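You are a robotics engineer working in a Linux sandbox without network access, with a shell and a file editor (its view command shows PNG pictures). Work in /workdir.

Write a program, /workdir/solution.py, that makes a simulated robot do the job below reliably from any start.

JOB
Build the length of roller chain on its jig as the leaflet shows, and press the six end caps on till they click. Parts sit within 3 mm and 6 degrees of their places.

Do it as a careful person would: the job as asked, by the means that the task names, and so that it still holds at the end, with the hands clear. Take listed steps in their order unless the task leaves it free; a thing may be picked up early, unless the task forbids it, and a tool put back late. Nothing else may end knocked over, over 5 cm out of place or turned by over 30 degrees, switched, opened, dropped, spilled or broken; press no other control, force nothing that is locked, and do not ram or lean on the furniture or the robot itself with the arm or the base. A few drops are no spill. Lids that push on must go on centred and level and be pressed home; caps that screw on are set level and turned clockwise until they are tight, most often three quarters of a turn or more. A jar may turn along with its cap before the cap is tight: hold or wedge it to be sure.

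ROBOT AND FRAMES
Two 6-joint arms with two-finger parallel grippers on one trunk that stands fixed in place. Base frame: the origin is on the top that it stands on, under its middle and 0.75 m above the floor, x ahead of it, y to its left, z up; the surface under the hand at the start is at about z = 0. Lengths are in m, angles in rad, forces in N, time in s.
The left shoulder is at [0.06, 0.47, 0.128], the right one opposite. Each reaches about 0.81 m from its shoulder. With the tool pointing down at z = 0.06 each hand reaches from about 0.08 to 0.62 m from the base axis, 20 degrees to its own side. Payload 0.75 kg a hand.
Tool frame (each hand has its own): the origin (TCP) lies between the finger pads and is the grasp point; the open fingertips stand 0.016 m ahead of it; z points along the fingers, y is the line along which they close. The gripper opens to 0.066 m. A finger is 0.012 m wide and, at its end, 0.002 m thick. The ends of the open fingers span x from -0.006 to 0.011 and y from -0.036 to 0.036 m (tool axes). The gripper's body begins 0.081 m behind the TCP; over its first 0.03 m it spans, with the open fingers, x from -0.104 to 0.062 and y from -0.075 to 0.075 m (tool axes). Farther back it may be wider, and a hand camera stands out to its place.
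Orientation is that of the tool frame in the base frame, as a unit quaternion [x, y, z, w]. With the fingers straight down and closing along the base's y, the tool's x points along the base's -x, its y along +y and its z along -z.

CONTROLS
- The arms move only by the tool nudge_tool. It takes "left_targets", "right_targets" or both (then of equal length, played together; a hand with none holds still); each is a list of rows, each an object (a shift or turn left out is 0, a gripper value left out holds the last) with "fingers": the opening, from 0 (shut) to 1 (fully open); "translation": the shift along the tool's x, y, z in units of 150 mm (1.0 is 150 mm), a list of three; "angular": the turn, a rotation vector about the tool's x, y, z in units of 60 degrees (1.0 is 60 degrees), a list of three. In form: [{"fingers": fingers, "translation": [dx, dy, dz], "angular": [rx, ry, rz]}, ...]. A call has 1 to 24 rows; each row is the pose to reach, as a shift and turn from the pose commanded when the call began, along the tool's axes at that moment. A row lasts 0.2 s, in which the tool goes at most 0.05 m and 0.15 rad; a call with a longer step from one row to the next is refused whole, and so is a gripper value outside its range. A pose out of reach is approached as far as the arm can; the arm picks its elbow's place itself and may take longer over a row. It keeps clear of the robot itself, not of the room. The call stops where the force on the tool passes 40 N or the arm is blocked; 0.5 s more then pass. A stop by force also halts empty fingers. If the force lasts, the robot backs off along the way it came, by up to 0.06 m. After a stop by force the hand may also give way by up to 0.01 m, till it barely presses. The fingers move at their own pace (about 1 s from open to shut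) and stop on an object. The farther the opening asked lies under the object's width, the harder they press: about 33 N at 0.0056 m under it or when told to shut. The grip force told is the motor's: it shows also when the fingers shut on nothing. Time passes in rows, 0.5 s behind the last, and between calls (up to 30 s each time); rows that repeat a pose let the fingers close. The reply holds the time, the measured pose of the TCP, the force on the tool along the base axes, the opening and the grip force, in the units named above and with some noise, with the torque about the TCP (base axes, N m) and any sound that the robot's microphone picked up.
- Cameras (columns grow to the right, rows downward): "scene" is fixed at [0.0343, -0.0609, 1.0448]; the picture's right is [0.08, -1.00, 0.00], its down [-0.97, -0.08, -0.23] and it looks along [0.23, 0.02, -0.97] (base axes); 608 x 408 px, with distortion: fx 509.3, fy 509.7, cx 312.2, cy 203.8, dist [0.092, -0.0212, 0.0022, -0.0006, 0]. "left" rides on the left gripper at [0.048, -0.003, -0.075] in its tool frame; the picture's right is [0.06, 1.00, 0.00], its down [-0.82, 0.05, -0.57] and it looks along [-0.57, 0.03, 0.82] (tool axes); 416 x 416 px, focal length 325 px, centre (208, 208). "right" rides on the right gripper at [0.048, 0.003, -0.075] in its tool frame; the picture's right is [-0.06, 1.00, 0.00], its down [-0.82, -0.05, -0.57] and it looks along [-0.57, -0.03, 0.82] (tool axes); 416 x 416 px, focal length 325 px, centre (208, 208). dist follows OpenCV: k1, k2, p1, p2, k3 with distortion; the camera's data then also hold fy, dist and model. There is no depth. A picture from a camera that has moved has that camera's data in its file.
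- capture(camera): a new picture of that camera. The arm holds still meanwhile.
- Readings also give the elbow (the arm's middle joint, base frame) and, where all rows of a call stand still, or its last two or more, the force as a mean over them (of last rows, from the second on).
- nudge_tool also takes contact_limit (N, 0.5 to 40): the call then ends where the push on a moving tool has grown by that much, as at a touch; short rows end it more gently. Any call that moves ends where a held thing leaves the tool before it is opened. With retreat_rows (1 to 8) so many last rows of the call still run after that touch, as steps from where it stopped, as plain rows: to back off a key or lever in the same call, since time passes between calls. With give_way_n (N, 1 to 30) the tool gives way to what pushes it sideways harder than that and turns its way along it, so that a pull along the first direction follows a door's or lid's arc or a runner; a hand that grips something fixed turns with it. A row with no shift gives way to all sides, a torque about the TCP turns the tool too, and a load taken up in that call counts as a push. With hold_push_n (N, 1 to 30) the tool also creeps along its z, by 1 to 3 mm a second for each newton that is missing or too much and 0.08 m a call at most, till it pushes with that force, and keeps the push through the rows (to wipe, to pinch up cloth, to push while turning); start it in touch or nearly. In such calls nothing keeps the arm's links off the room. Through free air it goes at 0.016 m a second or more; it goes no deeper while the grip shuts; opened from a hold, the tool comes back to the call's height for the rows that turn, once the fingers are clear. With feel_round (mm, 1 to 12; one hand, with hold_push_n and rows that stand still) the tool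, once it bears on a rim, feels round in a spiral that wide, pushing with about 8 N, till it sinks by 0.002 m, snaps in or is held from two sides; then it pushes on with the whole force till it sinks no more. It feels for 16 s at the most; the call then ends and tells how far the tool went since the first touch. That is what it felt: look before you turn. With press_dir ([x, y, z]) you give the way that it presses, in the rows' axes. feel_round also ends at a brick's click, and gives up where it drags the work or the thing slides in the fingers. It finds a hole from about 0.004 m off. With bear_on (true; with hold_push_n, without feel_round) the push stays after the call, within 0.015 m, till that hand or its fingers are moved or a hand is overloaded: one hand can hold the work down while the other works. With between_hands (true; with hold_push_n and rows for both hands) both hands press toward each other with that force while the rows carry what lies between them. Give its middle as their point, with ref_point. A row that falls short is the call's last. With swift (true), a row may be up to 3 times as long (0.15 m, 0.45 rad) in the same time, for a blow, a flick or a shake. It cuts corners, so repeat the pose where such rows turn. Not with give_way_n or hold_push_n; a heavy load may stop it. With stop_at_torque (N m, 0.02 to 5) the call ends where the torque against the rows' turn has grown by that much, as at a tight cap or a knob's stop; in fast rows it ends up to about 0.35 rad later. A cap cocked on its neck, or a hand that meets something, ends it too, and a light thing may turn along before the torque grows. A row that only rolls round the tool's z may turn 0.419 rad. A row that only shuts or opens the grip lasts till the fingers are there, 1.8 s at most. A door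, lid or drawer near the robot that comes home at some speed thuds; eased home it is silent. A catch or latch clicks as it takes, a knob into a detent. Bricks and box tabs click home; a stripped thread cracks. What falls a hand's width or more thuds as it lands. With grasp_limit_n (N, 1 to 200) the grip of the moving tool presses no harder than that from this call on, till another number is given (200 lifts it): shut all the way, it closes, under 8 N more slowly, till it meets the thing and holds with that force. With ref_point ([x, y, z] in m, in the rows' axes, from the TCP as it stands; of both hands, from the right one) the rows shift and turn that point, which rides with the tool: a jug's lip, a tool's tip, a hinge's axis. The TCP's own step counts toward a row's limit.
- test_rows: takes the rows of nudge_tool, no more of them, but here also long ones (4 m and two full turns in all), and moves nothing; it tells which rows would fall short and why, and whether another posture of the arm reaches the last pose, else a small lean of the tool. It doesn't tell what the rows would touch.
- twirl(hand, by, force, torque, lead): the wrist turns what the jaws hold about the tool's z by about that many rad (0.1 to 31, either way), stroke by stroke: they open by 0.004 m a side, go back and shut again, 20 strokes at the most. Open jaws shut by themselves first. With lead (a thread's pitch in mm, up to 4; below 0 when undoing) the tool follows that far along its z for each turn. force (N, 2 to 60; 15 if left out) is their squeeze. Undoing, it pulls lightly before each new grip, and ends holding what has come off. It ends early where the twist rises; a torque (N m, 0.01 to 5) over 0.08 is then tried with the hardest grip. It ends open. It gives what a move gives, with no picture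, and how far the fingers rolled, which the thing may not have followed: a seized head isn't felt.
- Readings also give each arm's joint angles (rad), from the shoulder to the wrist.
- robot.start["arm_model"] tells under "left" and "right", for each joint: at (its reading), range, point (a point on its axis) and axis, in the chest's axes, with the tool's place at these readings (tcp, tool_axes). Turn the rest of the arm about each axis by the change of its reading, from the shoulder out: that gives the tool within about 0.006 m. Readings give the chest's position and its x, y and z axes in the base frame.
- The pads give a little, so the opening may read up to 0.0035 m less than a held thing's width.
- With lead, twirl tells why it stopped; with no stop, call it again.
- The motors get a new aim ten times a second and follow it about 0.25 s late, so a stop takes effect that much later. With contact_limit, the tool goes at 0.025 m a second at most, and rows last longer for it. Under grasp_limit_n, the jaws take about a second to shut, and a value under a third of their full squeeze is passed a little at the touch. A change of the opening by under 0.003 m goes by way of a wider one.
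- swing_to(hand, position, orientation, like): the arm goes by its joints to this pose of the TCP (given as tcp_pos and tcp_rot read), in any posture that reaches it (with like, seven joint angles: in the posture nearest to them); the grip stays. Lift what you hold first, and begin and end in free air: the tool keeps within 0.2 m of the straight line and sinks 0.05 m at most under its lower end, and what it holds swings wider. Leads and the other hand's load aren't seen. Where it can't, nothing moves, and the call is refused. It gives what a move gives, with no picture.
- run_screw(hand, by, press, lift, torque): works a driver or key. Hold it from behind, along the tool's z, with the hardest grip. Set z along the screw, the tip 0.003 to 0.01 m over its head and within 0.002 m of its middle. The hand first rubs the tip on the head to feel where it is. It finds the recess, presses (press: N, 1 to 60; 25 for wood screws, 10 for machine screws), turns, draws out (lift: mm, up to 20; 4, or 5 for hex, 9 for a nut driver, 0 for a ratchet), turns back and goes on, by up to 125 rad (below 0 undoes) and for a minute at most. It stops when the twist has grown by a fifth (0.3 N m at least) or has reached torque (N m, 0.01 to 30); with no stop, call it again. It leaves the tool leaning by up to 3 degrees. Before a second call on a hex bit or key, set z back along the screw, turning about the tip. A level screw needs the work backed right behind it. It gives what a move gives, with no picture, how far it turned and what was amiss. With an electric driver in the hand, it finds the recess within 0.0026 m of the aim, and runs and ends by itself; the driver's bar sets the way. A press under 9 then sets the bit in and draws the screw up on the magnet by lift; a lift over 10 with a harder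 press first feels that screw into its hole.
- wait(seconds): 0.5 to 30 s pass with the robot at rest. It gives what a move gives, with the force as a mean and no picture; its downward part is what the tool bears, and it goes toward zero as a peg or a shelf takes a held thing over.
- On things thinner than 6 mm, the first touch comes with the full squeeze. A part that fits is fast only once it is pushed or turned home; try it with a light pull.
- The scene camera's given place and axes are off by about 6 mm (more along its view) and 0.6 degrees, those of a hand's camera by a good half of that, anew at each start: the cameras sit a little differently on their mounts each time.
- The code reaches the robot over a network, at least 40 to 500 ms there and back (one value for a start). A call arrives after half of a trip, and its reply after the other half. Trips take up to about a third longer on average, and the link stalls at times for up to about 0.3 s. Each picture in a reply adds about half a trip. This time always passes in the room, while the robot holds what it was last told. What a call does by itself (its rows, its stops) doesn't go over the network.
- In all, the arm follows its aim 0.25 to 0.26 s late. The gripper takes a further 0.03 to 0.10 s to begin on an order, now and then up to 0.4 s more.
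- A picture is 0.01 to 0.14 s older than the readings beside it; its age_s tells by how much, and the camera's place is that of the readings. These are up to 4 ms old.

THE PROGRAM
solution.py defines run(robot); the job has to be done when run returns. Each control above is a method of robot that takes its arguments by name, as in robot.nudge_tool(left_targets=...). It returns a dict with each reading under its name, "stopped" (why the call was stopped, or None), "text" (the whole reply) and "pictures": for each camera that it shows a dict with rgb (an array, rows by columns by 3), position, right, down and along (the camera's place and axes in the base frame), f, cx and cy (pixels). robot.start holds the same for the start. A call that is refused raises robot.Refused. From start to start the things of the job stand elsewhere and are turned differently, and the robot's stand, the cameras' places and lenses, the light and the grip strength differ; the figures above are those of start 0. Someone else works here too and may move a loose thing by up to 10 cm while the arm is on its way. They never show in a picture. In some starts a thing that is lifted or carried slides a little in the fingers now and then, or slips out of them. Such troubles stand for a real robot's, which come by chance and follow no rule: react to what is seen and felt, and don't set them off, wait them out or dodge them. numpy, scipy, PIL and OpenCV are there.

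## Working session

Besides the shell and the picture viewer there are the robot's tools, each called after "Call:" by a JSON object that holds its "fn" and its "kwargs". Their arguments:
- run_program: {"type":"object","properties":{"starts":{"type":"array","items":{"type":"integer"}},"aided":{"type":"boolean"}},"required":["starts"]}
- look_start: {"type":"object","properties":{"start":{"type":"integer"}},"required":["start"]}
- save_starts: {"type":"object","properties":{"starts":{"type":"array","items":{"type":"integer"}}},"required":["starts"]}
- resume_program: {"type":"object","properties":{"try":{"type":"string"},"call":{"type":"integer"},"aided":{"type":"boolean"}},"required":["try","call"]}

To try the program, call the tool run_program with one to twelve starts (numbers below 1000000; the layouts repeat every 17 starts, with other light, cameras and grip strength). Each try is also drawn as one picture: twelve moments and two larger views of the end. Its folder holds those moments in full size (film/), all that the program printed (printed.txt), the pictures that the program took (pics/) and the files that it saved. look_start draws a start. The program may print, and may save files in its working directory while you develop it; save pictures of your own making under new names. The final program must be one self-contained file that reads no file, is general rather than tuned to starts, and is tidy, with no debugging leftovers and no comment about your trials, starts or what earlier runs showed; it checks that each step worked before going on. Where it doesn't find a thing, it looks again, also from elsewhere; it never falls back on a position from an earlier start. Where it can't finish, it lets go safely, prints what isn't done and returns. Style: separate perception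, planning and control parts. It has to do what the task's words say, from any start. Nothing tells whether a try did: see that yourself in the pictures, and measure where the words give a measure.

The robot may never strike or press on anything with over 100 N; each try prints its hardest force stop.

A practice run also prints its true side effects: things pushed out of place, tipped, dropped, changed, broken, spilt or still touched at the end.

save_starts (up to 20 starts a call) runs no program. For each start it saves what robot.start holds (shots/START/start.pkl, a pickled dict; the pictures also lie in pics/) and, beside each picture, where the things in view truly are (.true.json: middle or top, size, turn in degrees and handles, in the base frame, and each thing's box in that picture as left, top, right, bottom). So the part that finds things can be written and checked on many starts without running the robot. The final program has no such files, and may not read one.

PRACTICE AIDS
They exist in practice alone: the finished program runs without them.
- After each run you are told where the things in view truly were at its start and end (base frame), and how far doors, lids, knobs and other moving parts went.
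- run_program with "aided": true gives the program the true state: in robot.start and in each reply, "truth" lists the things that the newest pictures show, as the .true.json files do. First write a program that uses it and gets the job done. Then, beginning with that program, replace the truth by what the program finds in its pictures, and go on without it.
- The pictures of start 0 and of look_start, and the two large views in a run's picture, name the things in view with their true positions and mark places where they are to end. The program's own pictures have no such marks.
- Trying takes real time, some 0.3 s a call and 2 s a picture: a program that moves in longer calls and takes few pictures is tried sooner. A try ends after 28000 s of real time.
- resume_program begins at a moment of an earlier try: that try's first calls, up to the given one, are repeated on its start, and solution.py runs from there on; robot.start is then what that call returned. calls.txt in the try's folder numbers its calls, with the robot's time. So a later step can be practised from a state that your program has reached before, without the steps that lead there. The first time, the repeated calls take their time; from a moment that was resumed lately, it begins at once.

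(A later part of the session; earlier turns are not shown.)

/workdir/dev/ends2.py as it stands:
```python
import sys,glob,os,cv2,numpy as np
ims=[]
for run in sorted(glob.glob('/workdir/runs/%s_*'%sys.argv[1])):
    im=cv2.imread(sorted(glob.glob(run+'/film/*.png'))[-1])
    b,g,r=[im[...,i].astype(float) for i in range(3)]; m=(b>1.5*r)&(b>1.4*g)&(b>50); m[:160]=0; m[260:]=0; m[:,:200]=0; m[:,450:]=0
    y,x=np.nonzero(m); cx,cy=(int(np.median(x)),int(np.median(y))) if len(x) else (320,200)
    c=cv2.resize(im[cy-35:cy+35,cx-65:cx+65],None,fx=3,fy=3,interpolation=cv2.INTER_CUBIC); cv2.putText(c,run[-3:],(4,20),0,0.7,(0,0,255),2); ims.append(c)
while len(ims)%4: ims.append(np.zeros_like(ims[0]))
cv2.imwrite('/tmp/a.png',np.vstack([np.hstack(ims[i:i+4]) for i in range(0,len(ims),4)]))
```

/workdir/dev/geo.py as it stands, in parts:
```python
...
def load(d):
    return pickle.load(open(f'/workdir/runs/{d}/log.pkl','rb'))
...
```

Call:
{"fn": "run_program", "kwargs": {"starts": [324,325,326,327,328,329,330,331,332,333,334,340], "aided": false}}

```text
start 324: the program ran to its end; ended at 2151 s after 1090 calls; force stops 0; side effects: none; picture: runs/040_start324/film.png
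truly, at the start (base frame, m): pin link middle [0.249, 0.333, 0.073], turned -91.0 degrees; outer plate middle [0.214, 0.228, 0.025], turned -89.0 degrees; pin link middle [0.392, 0.167, 0.073], turned 76.0 degrees; outer plate middle [0.215, 0.158, 0.025], turned -89.0 degrees; pin link middle [0.18, 0.353, 0.073], turned -97.0 degrees; outer plate middle [0.215, 0.088, 0.025], turned -89.0 degrees; inner link middle [0.384, -0.073, 0.007], turned -138.0 degrees; inner link middle [0.122, 0.012, 0.007], turned -137.0 degrees; conveyor roller middle [0.33, -0.3, 0.07], turned -89.0 degrees; conveyor roller middle [0.331, -0.365, 0.07], turned -89.0 degrees; conveyor roller middle [0.332, -0.43, 0.07], turned -89.0 degrees; conveyor roller middle [0.39, -0.3, 0.07], turned -89.0 degrees; conveyor roller middle [0.391, -0.365, 0.07], turned -89.0 degrees; conveyor roller middle [0.392, -0.43, 0.07], turned -89.0 degrees; end cap middle [0.228, -0.302, 0.023], turned -89.0 degrees; end cap middle [0.229, -0.367, 0.023], turned -89.0 degrees
truly, at the end (base frame, m): pin link middle [0.26, -0.1, 0.084], turned 90.0 degrees; outer plate middle [0.261, -0.036, 0.037], turned -90.0 degrees; pin link middle [0.26, -0.036, 0.084], turned 90.0 degrees; outer plate middle [0.26, -0.1, 0.037], turned 90.0 degrees; pin link middle [0.26, -0.163, 0.084], turned 90.0 degrees; outer plate middle [0.26, -0.163, 0.037], turned -90.0 degrees; inner link middle [0.26, -0.131, 0.029], turned -90.0 degrees; inner link middle [0.26, -0.068, 0.029], turned 90.0 degrees; conveyor roller middle [0.261, -0.052, 0.092], turned 25.0 degrees; conveyor roller middle [0.26, -0.115, 0.092], turned 176.0 degrees; conveyor roller middle [0.26, -0.179, 0.092], turned -140.0 degrees; conveyor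 roller middle [0.26, -0.021, 0.092], turned 18.0 degrees; conveyor roller middle [0.26, -0.084, 0.092], turned -179.0 degrees; conveyor roller middle [0.26, -0.147, 0.092], turned -158.0 degrees; end cap middle [0.26, -0.052, 0.154], turned 48.0 degrees; end cap middle [0.26, -0.116, 0.154], turned 33.0 degrees
Setback: the inner link is not as it seemed
The chain is built.

start 325: the program ran to its end; ended at 2049 s after 1007 calls; force stops 0; side effects: none; picture: runs/040_start325/film.png
truly, at the start (base frame, m): pin link middle [0.502, 0.122, 0.006], turned 71.0 degrees; outer plate middle [0.241, 0.233, 0.025], turned -89.0 degrees; pin link middle [0.35, -0.1, 0.073], turned 19.0 degrees; outer plate middle [0.242, 0.163, 0.025], turned -89.0 degrees; pin link middle [0.16, 0.291, 0.073], turned 51.0 degrees; outer plate middle [0.242, 0.093, 0.025], turned -89.0 degrees; inner link middle [0.368, 0.327, 0.007], turned -13.0 degrees; inner link middle [0.148, -0.099, 0.007], turned 170.0 degrees; conveyor roller middle [0.338, -0.359, 0.07], turned -108.0 degrees; conveyor roller middle [0.317, -0.42, 0.07], turned -108.0 degrees; conveyor roller middle [0.296, -0.482, 0.07], turned -108.0 degrees; conveyor roller middle [0.394, -0.378, 0.07], turned -108.0 degrees; conveyor roller middle [0.374, -0.439, 0.07], turned -108.0 degrees; conveyor roller middle [0.353, -0.501, 0.07], turned -108.0 degrees; end cap middle [0.229, -0.247, 0.007], turned 37.0 degrees; end cap middle [0.22, -0.388, 0.023], turned -108.0 degrees
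truly, at the end (base frame, m): pin link middle [0.26, -0.1, 0.084], turned 90.0 degrees; outer plate middle [0.26, -0.037, 0.037], turned -90.0 degrees; pin link middle [0.26, -0.163, 0.084], turned -90.0 degrees; outer plate middle [0.26, -0.1, 0.037], turned 90.0 degrees; pin link middle [0.26, -0.036, 0.084], turned -90.0 degrees; outer plate middle [0.26, -0.163, 0.037], turned -90.0 degrees; inner link middle [0.26, -0.068, 0.029], turned 90.0 degrees; inner link middle [0.26, -0.132, 0.029], turned -90.0 degrees; conveyor roller middle [0.261, -0.021, 0.092], turned -38.0 degrees; conveyor roller middle [0.26, -0.084, 0.092], turned 81.0 degrees; conveyor roller middle [0.26, -0.148, 0.092], turned -68.0 degrees; conveyor roller middle [0.26, -0.052, 0.092], turned 176.0 degrees; conveyor roller middle [0.26, -0.116, 0.092], turned 160.0 degrees; conveyor roller middle [0.26, -0.179, 0.092], turned -85.0 degrees; end cap middle [0.26, -0.021, 0.154], turned -8.0 degrees; end cap middle [0.26, -0.084, 0.154], turned 6.0 degrees
The chain is built.

start 326: the program ran to its end; ended at 2374 s after 1108 calls; force stops 0; side effects: none; picture: runs/040_start326/film.png
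truly, at the start (base frame, m): pin link middle [0.425, 0.119, 0.073], turned -102.0 degrees; outer plate middle [0.206, 0.273, 0.025], turned -82.0 degrees; pin link middle [0.106, 0.31, 0.073], turned -20.0 degrees; outer plate middle [0.217, 0.204, 0.025], turned -82.0 degrees; pin link middle [0.127, -0.093, 0.073], turned -119.0 degrees; outer plate middle [0.227, 0.135, 0.025], turned -82.0 degrees; inner link middle [0.168, 0.213, 0.007], turned -67.0 degrees; inner link middle [0.39, -0.174, 0.007], turned -60.0 degrees; conveyor roller middle [0.313, -0.333, 0.07], turned -82.0 degrees; conveyor roller middle [0.323, -0.398, 0.07], turned -82.0 degrees; conveyor roller middle [0.332, -0.462, 0.07], turned -82.0 degrees; conveyor roller middle [0.373, -0.325, 0.07], turned -82.0 degrees; conveyor roller middle [0.382, -0.389, 0.07], turned -82.0 degrees; conveyor roller middle [0.392, -0.453, 0.07], turned -82.0 degrees; end cap middle [0.212, -0.348, 0.023], turned -82.0 degrees; end cap middle [0.222, -0.412, 0.023], turned -82.0 degrees
truly, at the end (base frame, m): pin link middle [0.26, -0.036, 0.084], turned -90.0 degrees; outer plate middle [0.26, -0.037, 0.037], turned 90.0 degrees; pin link middle [0.26, -0.1, 0.084], turned -90.0 degrees; outer plate middle [0.26, -0.1, 0.037], turned 90.0 degrees; pin link middle [0.26, -0.163, 0.084], turned -90.0 degrees; inner link middle [0.26, -0.068, 0.029], turned -90.0 degrees; inner link middle [0.26, -0.132, 0.029], turned 90.0 degrees; conveyor roller middle [0.26, -0.052, 0.092], turned 71.0 degrees; conveyor roller middle [0.26, -0.115, 0.092], turned -86.0 degrees; conveyor roller middle [0.261, -0.179, 0.092], turned 73.0 degrees; conveyor roller middle [0.26, -0.02, 0.092], turned 57.0 degrees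; conveyor roller middle [0.261, -0.084, 0.092], turned 95.0 degrees; conveyor roller middle [0.261, -0.147, 0.092], turned -85.0 degrees; end cap middle [0.26, -0.052, 0.154], turned 151.0 degrees; end cap middle [0.26, -0.116, 0.154], turned 51.0 degrees; end cap middle [0.26, -0.179, 0.154], turned 151.0 degrees
Setback: the inner link is not as it seemed
The chain is built.

start 327: the program ran to its end; ended at 1673 s after 933 calls; force stops 0; side effects: none; picture: runs/040_start327/film.png
truly, at the start (base frame, m): pin link middle [0.406, 0.344, 0.073], turned 3.0 degrees; outer plate middle [0.215, 0.424, 0.025], turned -92.0 degrees; pin link middle [0.071, 0.202, 0.073], turned -37.0 degrees; outer plate middle [0.213, 0.354, 0.025], turned -92.0 degrees; pin link middle [0.163, 0.147, 0.073], turned 139.0 degrees; outer plate middle [0.21, 0.284, 0.025], turned -92.0 degrees; inner link middle [0.379, 0.132, 0.007], turned 159.0 degrees; inner link middle [0.436, 0.416, 0.007], turned -118.0 degrees; conveyor roller middle [0.256, -0.144, 0.07], turned -105.0 degrees; conveyor roller middle [0.239, -0.207, 0.07], turned -105.0 degrees; conveyor roller middle [0.222, -0.27, 0.07], turned -105.0 degrees; conveyor roller middle [0.314, -0.16, 0.07], turned -105.0 degrees; conveyor roller middle [0.297, -0.223, 0.07], turned -105.0 degrees; conveyor roller middle [0.28, -0.285, 0.07], turned -105.0 degrees; end cap middle [0.158, -0.117, 0.023], turned -105.0 degrees; end cap middle [0.141, -0.18, 0.023], turned -105.0 degrees
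truly, at the end (base frame, m): pin link middle [0.26, 0.163, 0.084], turned -90.0 degrees; outer plate middle [0.26, 0.163, 0.037], turned 90.0 degrees; pin link middle [0.26, 0.1, 0.084], turned -90.0 degrees; outer plate middle [0.26, 0.1, 0.037], turned 90.0 degrees; pin link middle [0.26, 0.037, 0.084], turned 90.0 degrees; outer plate middle [0.26, 0.037, 0.037], turned -90.0 degrees; inner link middle [0.26, 0.069, 0.029], turned 90.0 degrees; inner link middle [0.26, 0.132, 0.029], turned -90.0 degrees; conveyor roller middle [0.26, 0.18, 0.092], turned 140.0 degrees; conveyor roller middle [0.261, 0.116, 0.092], turned 74.0 degrees; conveyor roller middle [0.26, 0.053, 0.092], turned -93.0 degrees; conveyor roller middle [0.26, 0.148, 0.092], turned -110.0 degrees; conveyor roller middle [0.26, 0.084, 0.092], turned 72.0 degrees; conveyor roller middle [0.26, 0.021, 0.092], turned 103.0 degrees; end cap middle [0.26, 0.179, 0.154], turned -103.0 degrees; end cap middle [0.26, 0.116, 0.154], turned -106.0 degrees
The chain is built.

start 328: the program ran to its end; ended at 1957 s after 963 calls; force stops 0; side effects: none; picture: runs/040_start328/film.png
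truly, at the start (base frame, m): pin link middle [0.382, 0.288, 0.073], turned -90.0 degrees; outer plate middle [0.207, 0.227, 0.025], turned -95.0 degrees; pin link middle [0.391, -0.038, 0.073], turned 57.0 degrees; outer plate middle [0.201, 0.157, 0.025], turned -95.0 degrees; pin link middle [0.096, 0.067, 0.073], turned -100.0 degrees; outer plate middle [0.195, 0.088, 0.025], turned -95.0 degrees; inner link middle [0.292, 0.326, 0.007], turned 78.0 degrees; inner link middle [0.163, 0.278, 0.007], turned 117.0 degrees; conveyor roller middle [0.295, -0.282, 0.07], turned -92.0 degrees; conveyor roller middle [0.292, -0.347, 0.07], turned -92.0 degrees; conveyor roller middle [0.29, -0.412, 0.07], turned -92.0 degrees; conveyor roller middle [0.355, -0.284, 0.07], turned -92.0 degrees; conveyor roller middle [0.352, -0.349, 0.07], turned -92.0 degrees; conveyor roller middle [0.35, -0.414, 0.07], turned -92.0 degrees; end cap middle [0.205, -0.23, 0.007], turned 50.0 degrees; end cap middle [0.19, -0.343, 0.023], turned -92.0 degrees
truly, at the end (base frame, m): pin link middle [0.26, -0.036, 0.084], turned -90.0 degrees; outer plate middle [0.26, -0.036, 0.037], turned 90.0 degrees; pin link middle [0.26, -0.164, 0.084], turned 90.0 degrees; outer plate middle [0.26, -0.1, 0.037], turned 90.0 degrees; pin link middle [0.26, -0.1, 0.084], turned 90.0 degrees; outer plate middle [0.26, -0.163, 0.037], turned -90.0 degrees; inner link middle [0.26, -0.068, 0.029], turned 90.0 degrees; inner link middle [0.26, -0.132, 0.029], turned -90.0 degrees; conveyor roller middle [0.26, -0.02, 0.092], turned 92.0 degrees; conveyor roller middle [0.26, -0.084, 0.092], turned -91.0 degrees; conveyor roller middle [0.26, -0.148, 0.092], turned 64.0 degrees; conveyor roller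 middle [0.26, -0.052, 0.092], turned -139.0 degrees; conveyor roller middle [0.26, -0.116, 0.092], turned 21.0 degrees; conveyor roller middle [0.26, -0.179, 0.092], turned 58.0 degrees; end cap middle [0.26, -0.02, 0.154], turned -130.0 degrees; end cap middle [0.26, -0.084, 0.154], turned 3.0 degrees
The chain is built.

start 329: the program ran to its end; ended at 2185 s after 951 calls; force stops 0; side effects: none; picture: runs/040_start329/film.png
truly, at the start (base frame, m): pin link middle [0.45, 0.284, 0.073], turned 22.0 degrees; outer plate middle [0.217, 0.3, 0.025], turned -90.0 degrees; pin link middle [0.103, 0.225, 0.073], turned -126.0 degrees; outer plate middle [0.217, 0.23, 0.025], turned -90.0 degrees; pin link middle [0.394, -0.103, 0.073], turned 129.0 degrees; outer plate middle [0.217, 0.16, 0.025], turned -90.0 degrees; inner link middle [0.225, 0.084, 0.007], turned -150.0 degrees; inner link middle [0.152, 0.311, 0.007], turned 33.0 degrees; conveyor roller middle [0.292, -0.25, 0.07], turned -101.0 degrees; conveyor roller middle [0.28, -0.314, 0.07], turned -101.0 degrees; conveyor roller middle [0.267, -0.378, 0.07], turned -101.0 degrees; conveyor roller middle [0.351, -0.262, 0.07], turned -101.0 degrees; conveyor roller middle [0.338, -0.325, 0.07], turned -101.0 degrees; conveyor roller middle [0.326, -0.389, 0.07], turned -101.0 degrees; end cap middle [0.191, -0.231, 0.023], turned -101.0 degrees; end cap middle [0.179, -0.295, 0.023], turned -101.0 degrees
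truly, at the end (base frame, m): pin link middle [0.26, 0.014, 0.084], turned 90.0 degrees; outer plate middle [0.26, 0.014, 0.037], turned 90.0 degrees; pin link middle [0.26, -0.05, 0.084], turned -90.0 degrees; outer plate middle [0.26, -0.05, 0.037], turned 90.0 degrees; pin link middle [0.26, -0.114, 0.084], turned -90.0 degrees; outer plate middle [0.26, -0.114, 0.037], turned -91.0 degrees; inner link middle [0.26, -0.082, 0.029], turned -90.0 degrees; inner link middle [0.26, -0.018, 0.029], turned -90.0 degrees; conveyor roller middle [0.26, 0.03, 0.092], turned 108.0 degrees; conveyor roller middle [0.26, -0.034, 0.092], turned 157.0 degrees; conveyor roller middle [0.26, -0.098, 0.092], turned 29.0 degrees; conveyor roller middle [0.26, -0.002, 0.092], turned -101.0 degrees; conveyor roller middle [0.26, -0.065, 0.092], turned 13.0 degrees; conveyor roller middle [0.26, -0.129, 0.092], turned -131.0 degrees; end cap middle [0.26, 0.03, 0.154], turned -128.0 degrees; end cap middle [0.26, -0.034, 0.154], turned 159.0 degrees
Setback: stopped on the way
The chain is built.

start 330: the program ran to its end; ended at 1881 s after 1019 calls; force stops 0; side effects: none; picture: runs/040_start330/film.png
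truly, at the start (base frame, m): pin link middle [0.295, 0.124, 0.073], turned 126.0 degrees; outer plate middle [0.161, 0.362, 0.025], turned -77.0 degrees; pin link middle [0.397, 0.005, 0.073], turned -59.0 degrees; outer plate middle [0.177, 0.293, 0.025], turned -77.0 degrees; pin link middle [0.389, 0.163, 0.073], turned 57.0 degrees; inner link middle [0.399, 0.289, 0.007], turned -143.0 degrees; inner link middle [0.226, 0.371, 0.023], turned -136.0 degrees; conveyor roller middle [0.277, -0.226, 0.07], turned -92.0 degrees; conveyor roller middle [0.275, -0.291, 0.07], turned -92.0 degrees; conveyor roller middle [0.273, -0.356, 0.07], turned -92.0 degrees; conveyor roller middle [0.337, -0.228, 0.07], turned -92.0 degrees; conveyor roller middle [0.335, -0.293, 0.07], turned -92.0 degrees; conveyor roller middle [0.333, -0.358, 0.07], turned -92.0 degrees; end cap middle [0.175, -0.223, 0.023], turned -92.0 degrees; end cap middle [0.173, -0.288, 0.023], turned -92.0 degrees; end cap middle [0.171, -0.353, 0.023], turned -92.0 degrees
truly, at the end (base frame, m): pin link middle [0.26, 0.0, 0.084], turned -90.0 degrees; outer plate middle [0.26, 0.064, 0.037], turned 89.0 degrees; pin link middle [0.26, -0.063, 0.084], turned -90.0 degrees; outer plate middle [0.26, 0.0, 0.037], turned 90.0 degrees; pin link middle [0.26, 0.064, 0.084], turned 90.0 degrees; outer plate middle [0.26, -0.063, 0.037], turned -90.0 degrees; inner link middle [0.26, -0.032, 0.029], turned 90.0 degrees; inner link middle [0.26, 0.032, 0.029], turned -90.0 degrees; conveyor roller middle [0.26, 0.08, 0.092], turned 103.0 degrees; conveyor roller middle [0.26, 0.016, 0.092], turned -157.0 degrees; conveyor roller middle [0.26, -0.047, 0.092], turned 10.0 degrees; conveyor roller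 middle [0.26, 0.048, 0.092], turned 86.0 degrees; conveyor roller middle [0.26, -0.016, 0.092], turned 88.0 degrees; conveyor roller middle [0.26, -0.079, 0.092], turned -161.0 degrees; end cap middle [0.26, 0.08, 0.154], turned 138.0 degrees; end cap middle [0.26, 0.016, 0.154], turned -57.0 degrees
Setback: the end cap is not as it seemed
The chain is built.

start 331: the program ran to its end; ended at 4547 s after 2202 calls; force stops 0; side effects: none; picture: runs/040_start331/film.png
truly, at the start (base frame, m): pin link middle [0.187, 0.262, 0.073], turned 42.0 degrees; pin link middle [0.231, 0.48, 0.031], turned -83.0 degrees; pin link middle [0.153, 0.148, 0.073], turned 53.0 degrees; outer plate middle [0.226, 0.352, 0.025], turned -88.0 degrees; inner link middle [0.283, 0.356, 0.023], turned 19.0 degrees; inner link middle [0.407, 0.206, 0.007], turned 120.0 degrees; conveyor roller middle [0.219, -0.122, 0.07], turned -100.0 degrees; conveyor roller middle [0.207, -0.186, 0.07], turned -100.0 degrees; conveyor roller middle [0.196, -0.25, 0.07], turned -100.0 degrees; conveyor roller middle [0.278, -0.133, 0.07], turned -100.0 degrees; conveyor roller middle [0.266, -0.197, 0.07], turned -100.0 degrees; conveyor roller middle [0.255, -0.261, 0.07], turned -100.0 degrees; end cap middle [0.119, -0.104, 0.023], turned -100.0 degrees; end cap middle [0.107, -0.168, 0.023], turned -100.0 degrees; end cap middle [0.095, -0.232, 0.023], turned -100.0 degrees; end cap middle [0.165, -0.112, 0.023], turned -100.0 degrees
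truly, at the end (base frame, m): pin link middle [0.26, 0.1, 0.084], turned 90.0 degrees; outer plate middle [0.26, 0.163, 0.037], turned -90.0 degrees; pin link middle [0.26, 0.163, 0.084], turned 90.0 degrees; outer plate middle [0.26, 0.1, 0.037], turned -90.0 degrees; pin link middle [0.26, 0.037, 0.084], turned 90.0 degrees; outer plate middle [0.26, 0.037, 0.037], turned -90.0 degrees; inner link middle [0.26, 0.132, 0.029], turned -90.0 degrees; inner link middle [0.26, 0.068, 0.029], turned -90.0 degrees; conveyor roller middle [0.26, 0.179, 0.092], turned 149.0 degrees; conveyor roller middle [0.26, 0.116, 0.092], turned -128.0 degrees; conveyor roller middle [0.26, 0.053, 0.092], turned -38.0 degrees; conveyor roller middle [0.26, 0.148, 0.092], turned -151.0 degrees; conveyor roller middle [0.26, 0.084, 0.092], turned 154.0 degrees; conveyor roller middle [0.26, 0.021, 0.092], turned -99.0 degrees; end cap middle [0.26, 0.179, 0.154], turned -123.0 degrees; end cap middle [0.26, 0.116, 0.154], turned -112.0 degrees
Setback: stopped while lifting
Setback: stopped at the goal
Setback: the pin link has left the fingers
Setback: the pin link does not show in the fingers
Setback: stopped on the way up
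Setback: the end cap is not as it seemed
The chain is built.

start 332: the program ran to its end; ended at 1929 s after 1056 calls; force stops 0; side effects: none; picture: runs/040_start332/film.png
truly, at the start (base frame, m): pin link middle [0.195, 0.077, 0.073], turned 118.0 degrees; outer plate middle [0.224, 0.403, 0.025], turned -95.0 degrees; pin link middle [0.35, -0.01, 0.073], turned -9.0 degrees; outer plate middle [0.217, 0.333, 0.025], turned -95.0 degrees; pin link middle [0.423, 0.33, 0.073], turned 104.0 degrees; outer plate middle [0.211, 0.263, 0.025], turned -95.0 degrees; inner link middle [0.133, 0.368, 0.007], turned 175.0 degrees; inner link middle [0.361, 0.408, 0.023], turned -44.0 degrees; conveyor roller middle [0.283, -0.208, 0.07], turned -89.0 degrees; conveyor roller middle [0.284, -0.273, 0.07], turned -89.0 degrees; conveyor roller middle [0.286, -0.338, 0.07], turned -89.0 degrees; conveyor roller middle [0.343, -0.206, 0.07], turned -89.0 degrees; conveyor roller middle [0.344, -0.271, 0.07], turned -89.0 degrees; conveyor roller middle [0.346, -0.336, 0.07], turned -89.0 degrees; end cap middle [0.181, -0.211, 0.023], turned -89.0 degrees; end cap middle [0.182, -0.276, 0.023], turned -89.0 degrees
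truly, at the end (base frame, m): pin link middle [0.26, 0.0, 0.084], turned 90.0 degrees; outer plate middle [0.26, 0.064, 0.037], turned -90.0 degrees; pin link middle [0.26, -0.063, 0.084], turned 90.0 degrees; outer plate middle [0.26, 0.0, 0.037], turned 90.0 degrees; pin link middle [0.26, 0.064, 0.084], turned 90.0 degrees; outer plate middle [0.26, -0.063, 0.037], turned 90.0 degrees; inner link middle [0.26, -0.031, 0.029], turned -90.0 degrees; inner link middle [0.26, 0.032, 0.029], turned 90.0 degrees; conveyor roller middle [0.26, 0.048, 0.092], turned -151.0 degrees; conveyor roller middle [0.26, -0.015, 0.092], turned -111.0 degrees; conveyor roller middle [0.26, -0.079, 0.092], turned -85.0 degrees; conveyor roller middle [0.261, 0.079, 0.092], turned -7.0 degrees; conveyor roller middle [0.26, 0.016, 0.092], turned -117.0 degrees; conveyor roller middle [0.26, -0.047, 0.092], turned 49.0 degrees; end cap middle [0.26, 0.048, 0.154], turned -51.0 degrees; end cap middle [0.26, -0.016, 0.154], turned -4.0 degrees
Setback: the end cap is not as it seemed
The chain is built.

start 333: the program ran to its end; ended at 2248 s after 1035 calls; force stops 0; side effects: none; picture: runs/040_start333/film.png
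truly, at the start (base frame, m): pin link middle [0.38, 0.145, 0.073], turned -80.0 degrees; outer plate middle [0.206, 0.423, 0.025], turned -92.0 degrees; pin link middle [0.357, 0.01, 0.073], turned 84.0 degrees; outer plate middle [0.203, 0.353, 0.025], turned -92.0 degrees; pin link middle [0.397, 0.409, 0.073], turned -178.0 degrees; outer plate middle [0.2, 0.283, 0.025], turned -92.0 degrees; inner link middle [0.115, 0.301, 0.007], turned -22.0 degrees; inner link middle [0.192, 0.026, 0.007], turned 85.0 degrees; conveyor roller middle [0.26, -0.17, 0.07], turned -87.0 degrees; conveyor roller middle [0.263, -0.234, 0.07], turned -87.0 degrees; conveyor roller middle [0.267, -0.299, 0.07], turned -87.0 degrees; conveyor roller middle [0.319, -0.166, 0.07], turned -87.0 degrees; conveyor roller middle [0.323, -0.231, 0.07], turned -87.0 degrees; conveyor roller middle [0.327, -0.296, 0.07], turned -87.0 degrees; end cap middle [0.158, -0.176, 0.023], turned -87.0 degrees; end cap middle [0.162, -0.241, 0.023], turned -87.0 degrees
truly, at the end (base frame, m): pin link middle [0.26, 0.05, 0.084], turned 90.0 degrees; outer plate middle [0.26, 0.114, 0.037], turned 90.0 degrees; pin link middle [0.26, -0.013, 0.084], turned 90.0 degrees; outer plate middle [0.26, 0.05, 0.037], turned 90.0 degrees; pin link middle [0.26, 0.114, 0.084], turned 90.0 degrees; outer plate middle [0.26, -0.013, 0.037], turned -90.0 degrees; inner link middle [0.26, 0.082, 0.029], turned 90.0 degrees; inner link middle [0.26, 0.019, 0.029], turned 90.0 degrees; conveyor roller middle [0.26, 0.098, 0.092], turned -135.0 degrees; conveyor roller middle [0.26, 0.034, 0.092], turned -59.0 degrees; conveyor roller middle [0.261, -0.029, 0.092], turned 32.0 degrees; conveyor roller middle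 [0.26, 0.13, 0.092], turned -156.0 degrees; conveyor roller middle [0.26, 0.066, 0.092], turned -105.0 degrees; conveyor roller middle [0.26, 0.002, 0.092], turned -106.0 degrees; end cap middle [0.26, 0.098, 0.154], turned 71.0 degrees; end cap middle [0.26, 0.034, 0.154], turned -37.0 degrees
Setback: the end cap is not as it seemed
The chain is built.

start 334: the program ran to its end; ended at 2122 s after 1067 calls; force stops 0; side effects: none; picture: runs/040_start334/film.png
truly, at the start (base frame, m): pin link middle [0.408, 0.088, 0.073], turned 99.0 degrees; outer plate middle [0.217, 0.35, 0.025], turned -90.0 degrees; pin link middle [0.077, 0.299, 0.073], turned -71.0 degrees; pin link middle [0.344, 0.093, 0.073], turned -7.0 degrees; inner link middle [0.389, 0.218, 0.014], turned 169.0 degrees; inner link middle [0.374, 0.436, 0.007], turned -177.0 degrees; conveyor roller middle [0.315, -0.241, 0.07], turned -93.0 degrees; conveyor roller middle [0.312, -0.306, 0.07], turned -93.0 degrees; conveyor roller middle [0.308, -0.371, 0.07], turned -93.0 degrees; conveyor roller middle [0.375, -0.244, 0.07], turned -93.0 degrees; conveyor roller middle [0.371, -0.309, 0.07], turned -93.0 degrees; conveyor roller middle [0.368, -0.374, 0.07], turned -93.0 degrees; end cap middle [0.227, -0.148, 0.007], turned -134.0 degrees; end cap middle [0.21, -0.301, 0.023], turned -93.0 degrees; end cap middle [0.206, -0.366, 0.023], turned -93.0 degrees; end cap middle [0.26, -0.238, 0.023], turned -93.0 degrees
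truly, at the end (base frame, m): pin link middle [0.26, -0.063, 0.084], turned 90.0 degrees; outer plate middle [0.26, 0.064, 0.037], turned 90.0 degrees; pin link middle [0.26, 0.064, 0.084], turned 90.0 degrees; outer plate middle [0.26, 0.0, 0.037], turned -90.0 degrees; outer plate middle [0.26, -0.063, 0.037], turned -90.0 degrees; inner link middle [0.26, -0.031, 0.029], turned 90.0 degrees; inner link middle [0.26, 0.032, 0.029], turned 90.0 degrees; conveyor roller middle [0.26, 0.08, 0.092], turned 94.0 degrees; conveyor roller middle [0.26, 0.016, 0.092], turned -67.0 degrees; conveyor roller middle [0.261, -0.047, 0.092], turned -116.0 degrees; conveyor roller middle [0.26, 0.048, 0.092], turned 93.0 degrees; conveyor roller middle [0.26, -0.015, 0.092], turned -114.0 degrees; conveyor roller middle [0.26, -0.079, 0.092], turned -69.0 degrees; end cap middle [0.26, 0.08, 0.154], turned -179.0 degrees; end cap middle [0.26, 0.016, 0.154], turned 40.0 degrees; end cap middle [0.26, -0.047, 0.154], turned -6.0 degrees
Setback: the end cap is not as it seemed
The chain is built.

start 340: the program ran to its end; ended at 2402 s after 1117 calls; force stops 0; side effects: none; picture: runs/040_start340/film.png
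truly, at the start (base frame, m): pin link middle [0.425, 0.288, 0.073], turned -9.0 degrees; outer plate middle [0.132, 0.271, 0.025], turned -78.0 degrees; pin link middle [0.433, 0.144, 0.073], turned 50.0 degrees; outer plate middle [0.146, 0.202, 0.025], turned -78.0 degrees; pin link middle [0.374, -0.101, 0.073], turned 12.0 degrees; outer plate middle [0.161, 0.134, 0.025], turned -78.0 degrees; inner link middle [0.216, 0.083, 0.008], turned 177.0 degrees; inner link middle [0.323, -0.176, 0.007], turned -31.0 degrees; conveyor roller middle [0.273, -0.332, 0.07], turned -75.0 degrees; conveyor roller middle [0.29, -0.395, 0.07], turned -75.0 degrees; conveyor roller middle [0.307, -0.457, 0.07], turned -75.0 degrees; conveyor roller middle [0.331, -0.316, 0.07], turned -75.0 degrees; conveyor roller middle [0.348, -0.379, 0.07], turned -75.0 degrees; conveyor roller middle [0.365, -0.442, 0.07], turned -75.0 degrees; end cap middle [0.175, -0.358, 0.023], turned -75.0 degrees; end cap middle [0.192, -0.421, 0.023], turned -75.0 degrees
truly, at the end (base frame, m): pin link middle [0.26, -0.1, 0.084], turned 90.0 degrees; outer plate middle [0.26, -0.036, 0.037], turned 90.0 degrees; pin link middle [0.26, -0.036, 0.084], turned 90.0 degrees; outer plate middle [0.26, -0.1, 0.037], turned 90.0 degrees; pin link middle [0.26, -0.163, 0.084], turned -90.0 degrees; inner link middle [0.26, -0.068, 0.029], turned -90.0 degrees; inner link middle [0.26, -0.131, 0.029], turned -90.0 degrees; conveyor roller middle [0.26, -0.052, 0.092], turned 35.0 degrees; conveyor roller middle [0.26, -0.115, 0.092], turned 25.0 degrees; conveyor roller middle [0.26, -0.179, 0.092], turned -88.0 degrees; conveyor roller middle [0.26, -0.02, 0.092], turned 9.0 degrees; conveyor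 roller middle [0.26, -0.084, 0.092], turned -143.0 degrees; conveyor roller middle [0.26, -0.147, 0.092], turned -61.0 degrees; end cap middle [0.26, -0.052, 0.154], turned 75.0 degrees; end cap middle [0.26, -0.116, 0.154], turned -179.0 degrees; end cap middle [0.26, -0.179, 0.154], turned -160.0 degrees
Setback: the fingers do not get down to the inner link
The chain is built.
```

```bash
cd /workdir; cat dev/ends.py | head -20; python dev/ends2.py 040; cp /tmp/a.png /tmp/ends2.png; python dev/ends.py 040; cp /tmp/a.png /tmp/ends1.png; python -c "
from PIL import Image
for f in ('ends1','ends2'): print(Image.open('/tmp/%s.png'%f).size)"; ls runs/040_start331/pics | wc -l
```

```text
import sys,glob,os,cv2,numpy as np
ims=[]
for run in sorted(glob.glob('/workdir/runs/%s_*'%sys.argv[1])):
    fs=sorted(glob.glob(run+'/pics/*.png'),key=lambda f:int(os.path.basename(f).split('_')[0]))[-6:]
    best=None
    for f in fs[-2:]:
        im=cv2.imread(f); b,g,r=[im[...,i].astype(float) for i in range(3)]; m=((r>1.7*g)&(r>2.5*b)&(r>110)).astype(np.uint8)
        n,_,st,_=cv2.connectedComponentsWithStats(m); k=(st[1:,4]>120).sum()
        if best is None or k>=best[0]: best=(k,im)
    im=best[1].copy(); cv2.putText(im,run[-3:],(4,20),0,0.7,(0,0,255),2); ims.append(im)
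while len(ims)%4: ims.append(np.zeros_like(ims[0]))
cv2.imwrite('/tmp/a.png',np.vstack([np.hstack(ims[i:i+4]) for i in range(0,len(ims),4)]))
(1664, 1248)
(1560, 630)
1290
```

View /tmp/ends1.png

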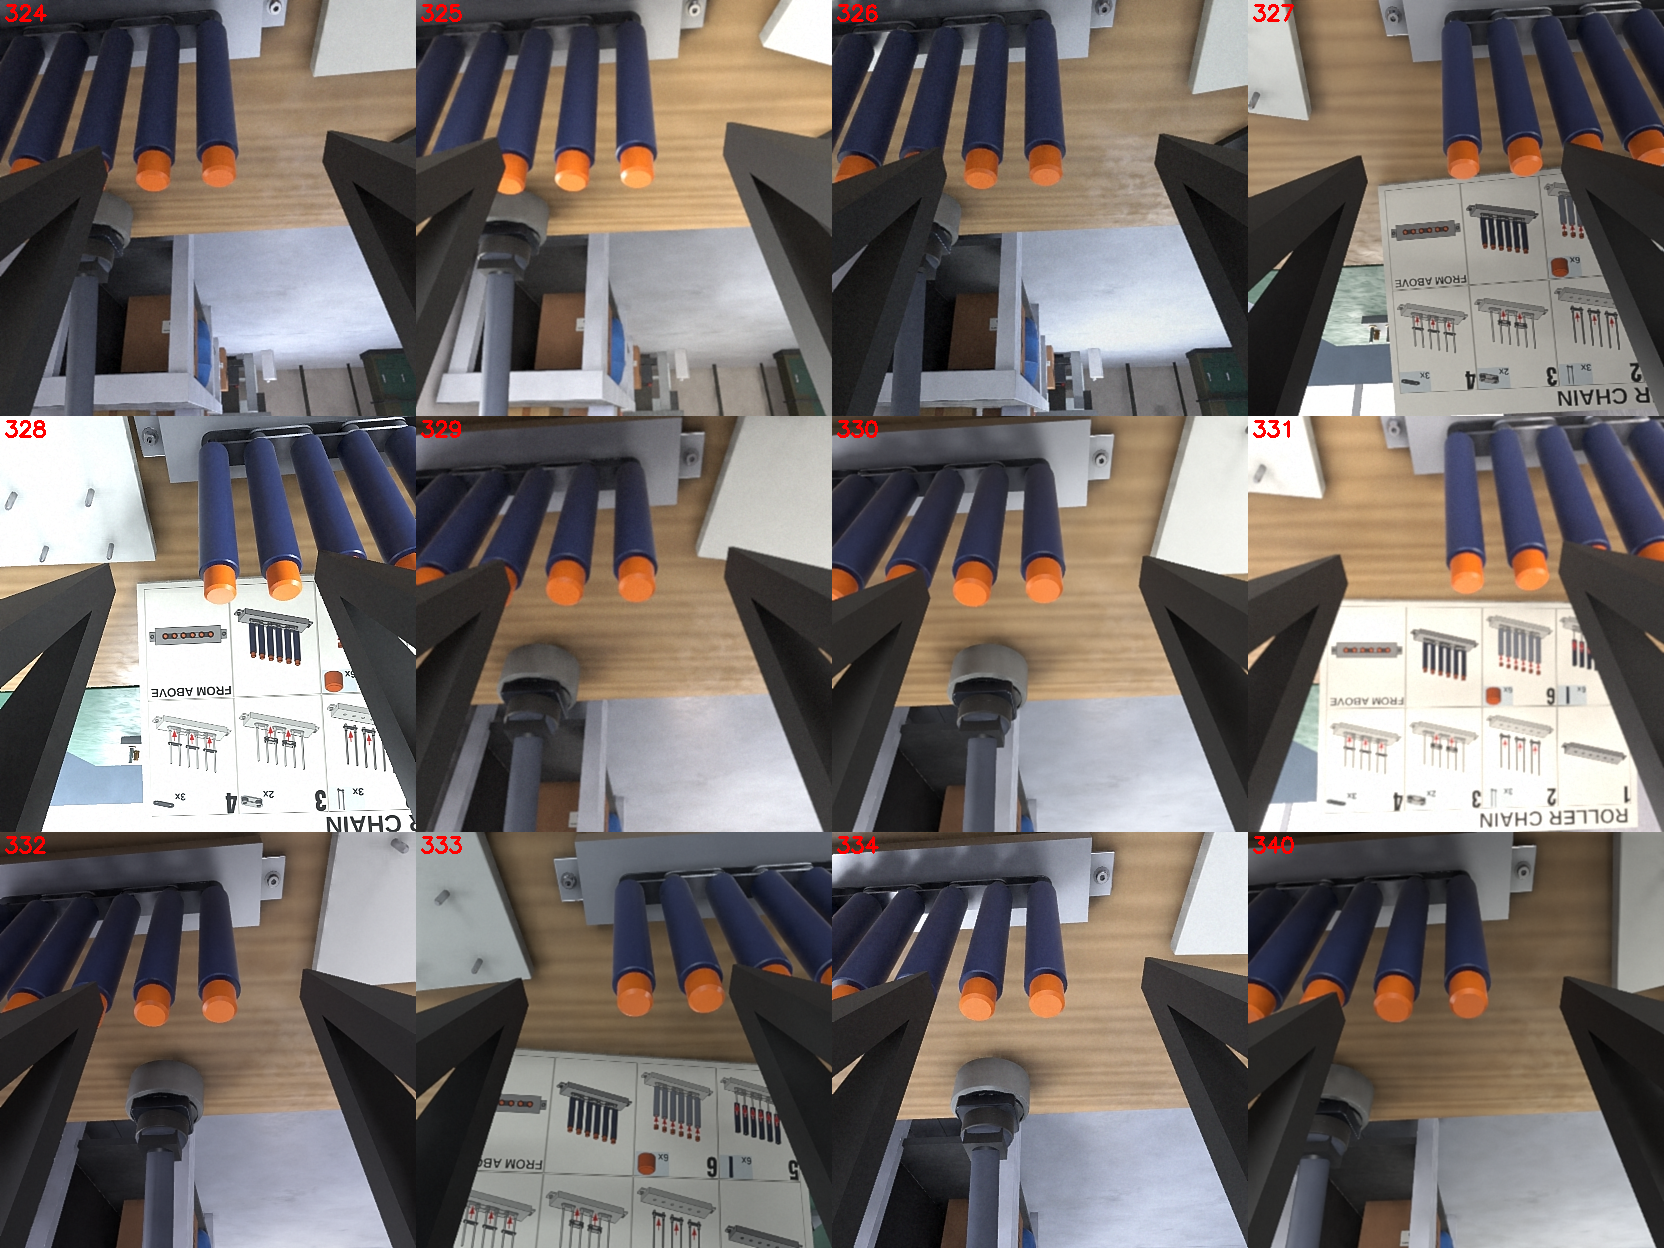

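View /tmp/ends2.png

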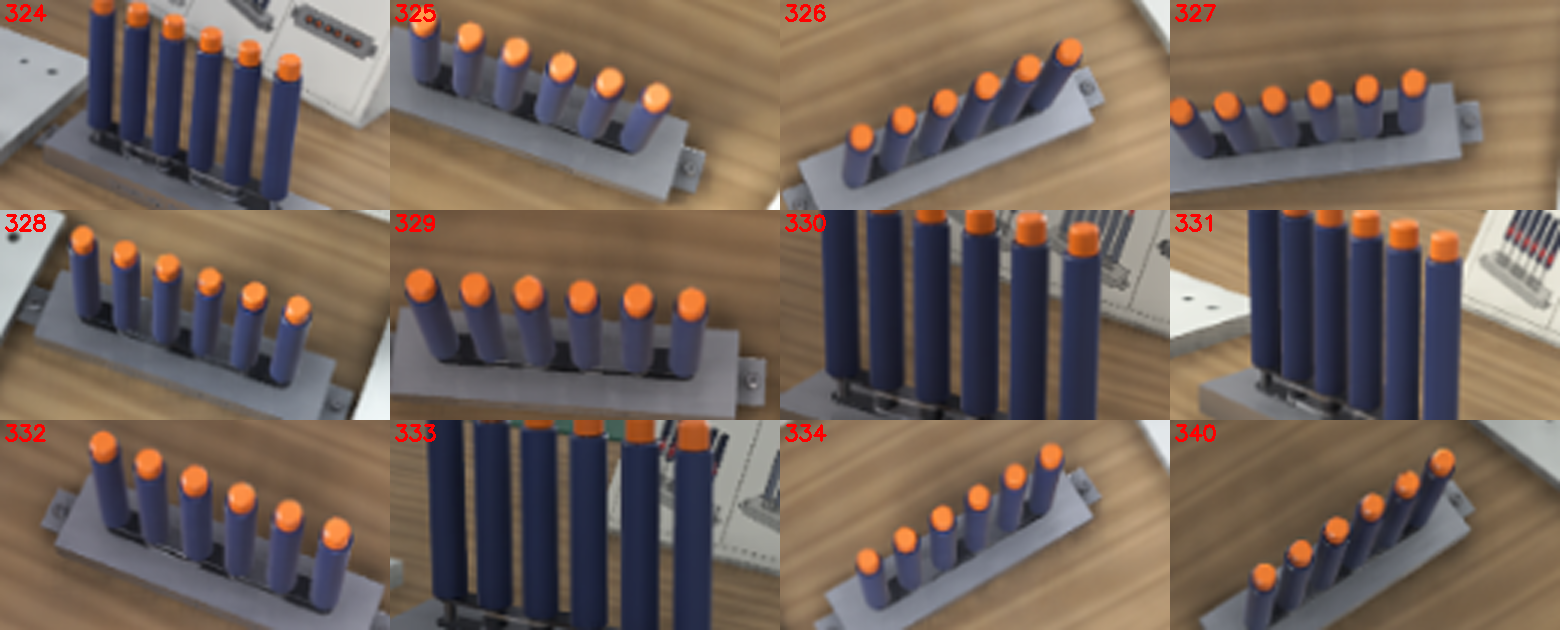

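View /workdir/runs/040_start331/film.png

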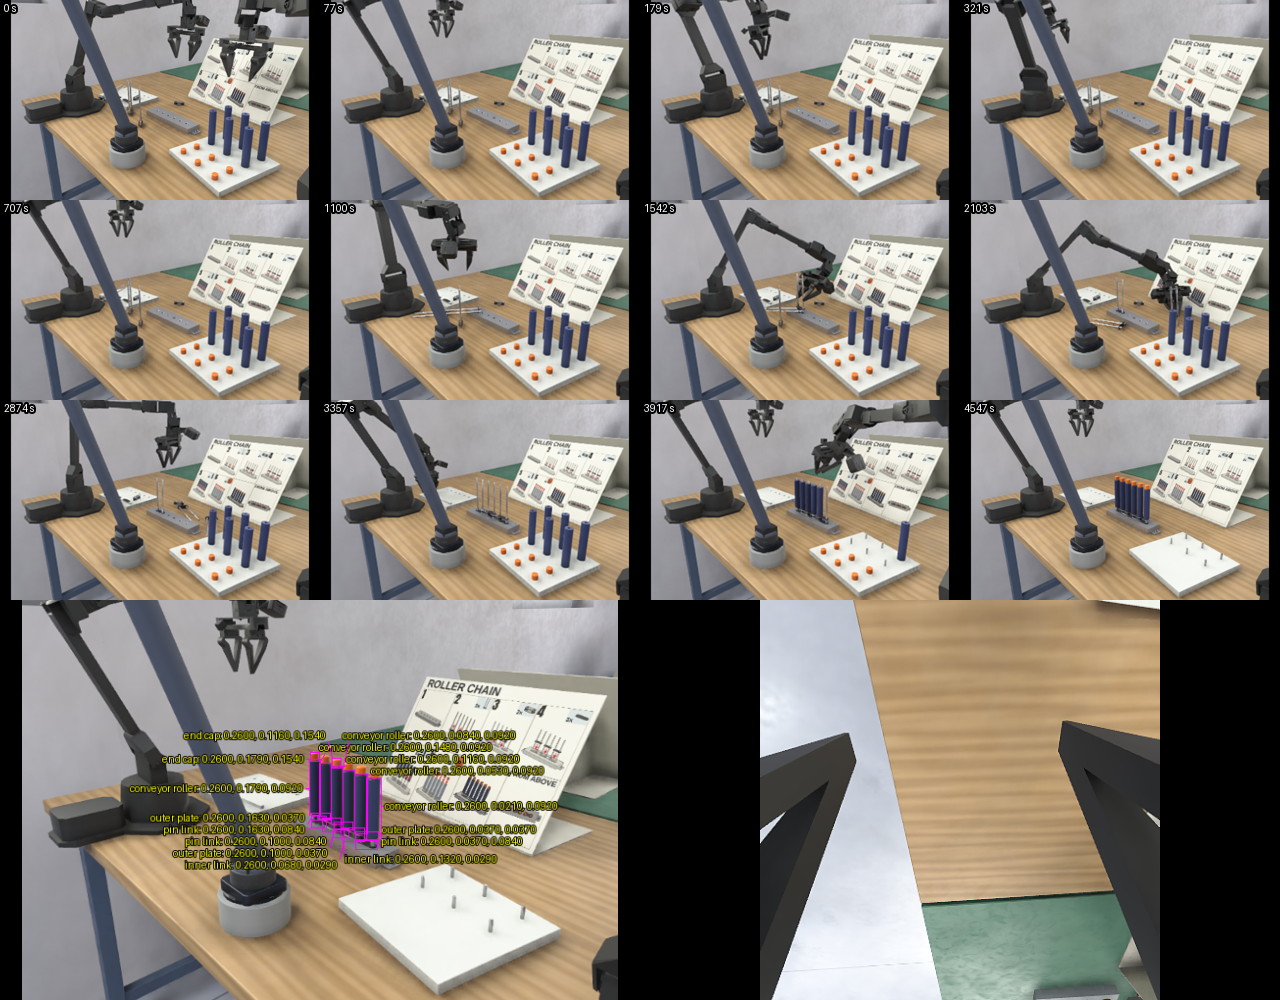

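```bash
cd /workdir; python - <<'EOF'
import glob,cv2,numpy as np,json,os
ims=[]
for n in (330,331,333):
    f=sorted(glob.glob(f'runs/040_start{n}/film/*'))
    im=cv2.imread(f'runs/040_start{n}/film.png')[400:600,960:1280]; ims.append(cv2.resize(im,None,fx=1.7,fy=1.7,interpolation=cv2.INTER_CUBIC))
cv2.imwrite('/tmp/a.png',np.hstack(ims))
for n in (329,331):
    fs=sorted(glob.glob(f'runs/040_start{n}/pics/*.json'),key=lambda f:int(os.path.basename(f).split('_')[0]))
    print(n,len(fs),os.path.basename(fs[5]),str(json.load(open(fs[5])))[:200])
    low=[(os.path.basename(f)[:-5],np.round(np.array(json.load(open(f))['position'])*1000).astype(int).tolist()) for f in fs if 'position' in json.load(open(f))]
    print([(a,p) for a,p in low if p[2]<200][:22])
EOF
```

```text
329 193 016_left.json {'position': [0.1268, 0.4566, 0.284], 'right': [-0.7528, 0.6582, -0.0043], 'down': [0.5705, 0.6557, 0.4945], 'along': [0.3283, 0.3698, -0.8692], 'f': 325.4, 'cx': 208.0, 'cy': 208.0, 'age_s': 0.031}
[('162_left', [415, 359, 128]), ('173_left', [180, 12, 135]), ('181_left', [178, 11, 107]), ('199_left', [34, 277, 92]), ('213_left', [173, -50, 103]), ('228_left', [174, -55, 75]), ('245_right', [325, -154, 134]), ('261_right', [346, -118, 149]), ('269_right', [348, -116, 116]), ('288_left', [66, 252, 61]), ('309_left', [260, 92, 185]), ('335_right', [138, 37, 90]), ('374_left', [215, 331, 146]), ('417_left', [216, 244, 152]), ('458_right', [212, 78, 107]), ('779_right', [193, -303, 119]), ('819_right', [262, -295, 132]), ('857_right', [187, -355, 131]), ('900_right', [182, -292, 140]), ('936_right', [140, -394, 140]), ('977_right', [228, -324, 140])]
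331 645 011_left.json {'position': [0.393, 0.4609, 0.2699], 'right': [-0.3346, -0.9424, 0.0001], 'down': [-0.6818, 0.2422, 0.6904], 'along': [-0.6506, 0.2309, -0.7234], 'f': 325.4, 'cx': 208.0, 'cy': 208.0, 'age_s': 0.022}
[('293_left', [204, 475, 147]), ('475_left', [271, 459, 153]), ('489_left', [339, 163, 182]), ('667_left', [89, 326, 102]), ('686_left', [379, 40, 107]), ('707_left', [380, 58, 72]), ('717_left', [294, 160, 184]), ('742_left', [310, 163, 142]), ('744_left', [311, 163, 152]), ('926_left', [207, 226, 141]), ('939_left', [355, 162, 98]), ('945_left', [356, 162, 66]), ('961_left', [80, 197, 96]), ('971_left', [170, 95, 112]), ('986_left', [168, 97, 82]), ('991_left', [376, -14, 159]), ('1178_left', [183, 114, 134]), ('1191_left', [375, 119, 142]), ('1205_left', [333, 44, 86]), ('1335_left', [336, 45, 85]), ('1346_left', [206, 100, 175]), ('1353_left', [207, 100, 144])]
```

View /tmp/a.png

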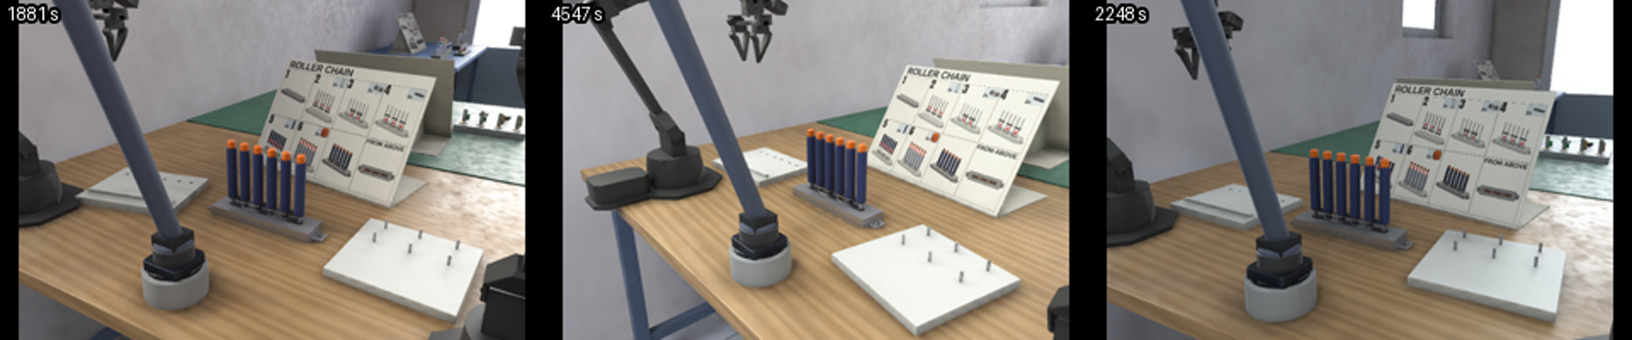

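```bash
cd /workdir; head -40 runs/040_start329/calls.txt | awk '{printf "%s:%s:%s ",$1,$2,substr($4,1,1)}'; echo; echo; tail -22 runs/040_start329/calls.txt | awk '{printf "%s:%s:%s ",$1,$2,substr($4,1,1)}'; echo; python - <<'EOF'
import glob,json,os,numpy as np
fs=sorted(glob.glob('runs/040_start329/pics/*.json'),key=lambda f:int(os.path.basename(f).split('_')[0]))
print(' '.join('%s%s'%(os.path.basename(f)[:5],np.round(np.array(json.load(open(f))['position'])*100).astype(int).tolist()) for f in fs[:40]).replace(', ',','))
EOF
```

```text
1:1.2:n 2:2.6:n 3:4.5:n 4:10.2:n 5:11.7:n 6:13.1:n 7:19.0:n 8:20.5:n 9:21.0:c 10:23.7:n 11:24.2:c 12:28.4:n 13:28.9:c 14:33.0:n 15:33.5:c 16:36.2:n 17:36.7:c 18:40.1:n 19:40.7:c 20:46.9:n 21:49.0:n 22:49.5:c 23:52.5:n 24:53.0:c 25:57.6:n 26:58.1:c 27:62.0:n 28:62.6:c 29:68.7:n 30:72.5:n 31:73.0:c 32:77.1:n 33:77.6:c 34:81.7:n 35:82.2:c 36:85.0:n 37:85.5:c 38:91.0:n 39:91.5:c 40:94.1:n 

930:2137.4:n 931:2139.2:n 932:2140.7:n 933:2142.1:n 934:2143.5:n 935:2144.8:n 936:2147.7:n 937:2148.2:c 938:2150.4:n 939:2152.2:n 940:2153.6:n 941:2155.6:n 942:2157.5:n 943:2162.0:n 944:2162.5:c 945:2168.6:n 946:2171.8:n 947:2172.3:c 948:2174.2:n 949:2175.6:n 950:2181.4:n 951:2184.4:n 
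000_l[30,2,29] 000_s[-4,-11,100] 000_r[32,-41,39] 011_l[49,43,28] 013_l[37,36,27] 016_l[13,46,28] 019_l[13,24,27] 021_l[30,22,27] 024_l[31,28,27] 028_l[45,50,27] 031_l[23,48,27] 034_l[35,40,27] 036_l[21,14,27] 040_l[-3,26,27] 043_l[16,4,27] 045_l[27,26,27] 048_l[25,6,27] 051_l[35,16,28] 053_l[29,20,27] 058_r[25,-54,27] 061_r[26,-55,29] 063_r[7,-68,27] 066_r[9,-42,28] 068_r[30,-30,28] 071_r[48,-39,29] 073_r[27,-22,27] 076_r[30,-50,27] 080_r[9,-15,27] 082_r[-13,-28,27] 085_r[8,0,27] 087_r[28,-14,29] 089_r[31,-4,27] 092_r[31,-20,27] 094_r[11,2,27] 097_r[1,-20,27] 101_l[2,3,25] 104_l[26,-5,29] 107_l[14,22,30] 110_l[29,-3,29] 113_l[14,5,27]
```

```bash
cd /workdir; cat > solution.py <<'EOF'
def run(robot):
    print(robot.start['stopped'])
    print(robot.start['text'][:1200])
EOF
```

```text
(no output)
```

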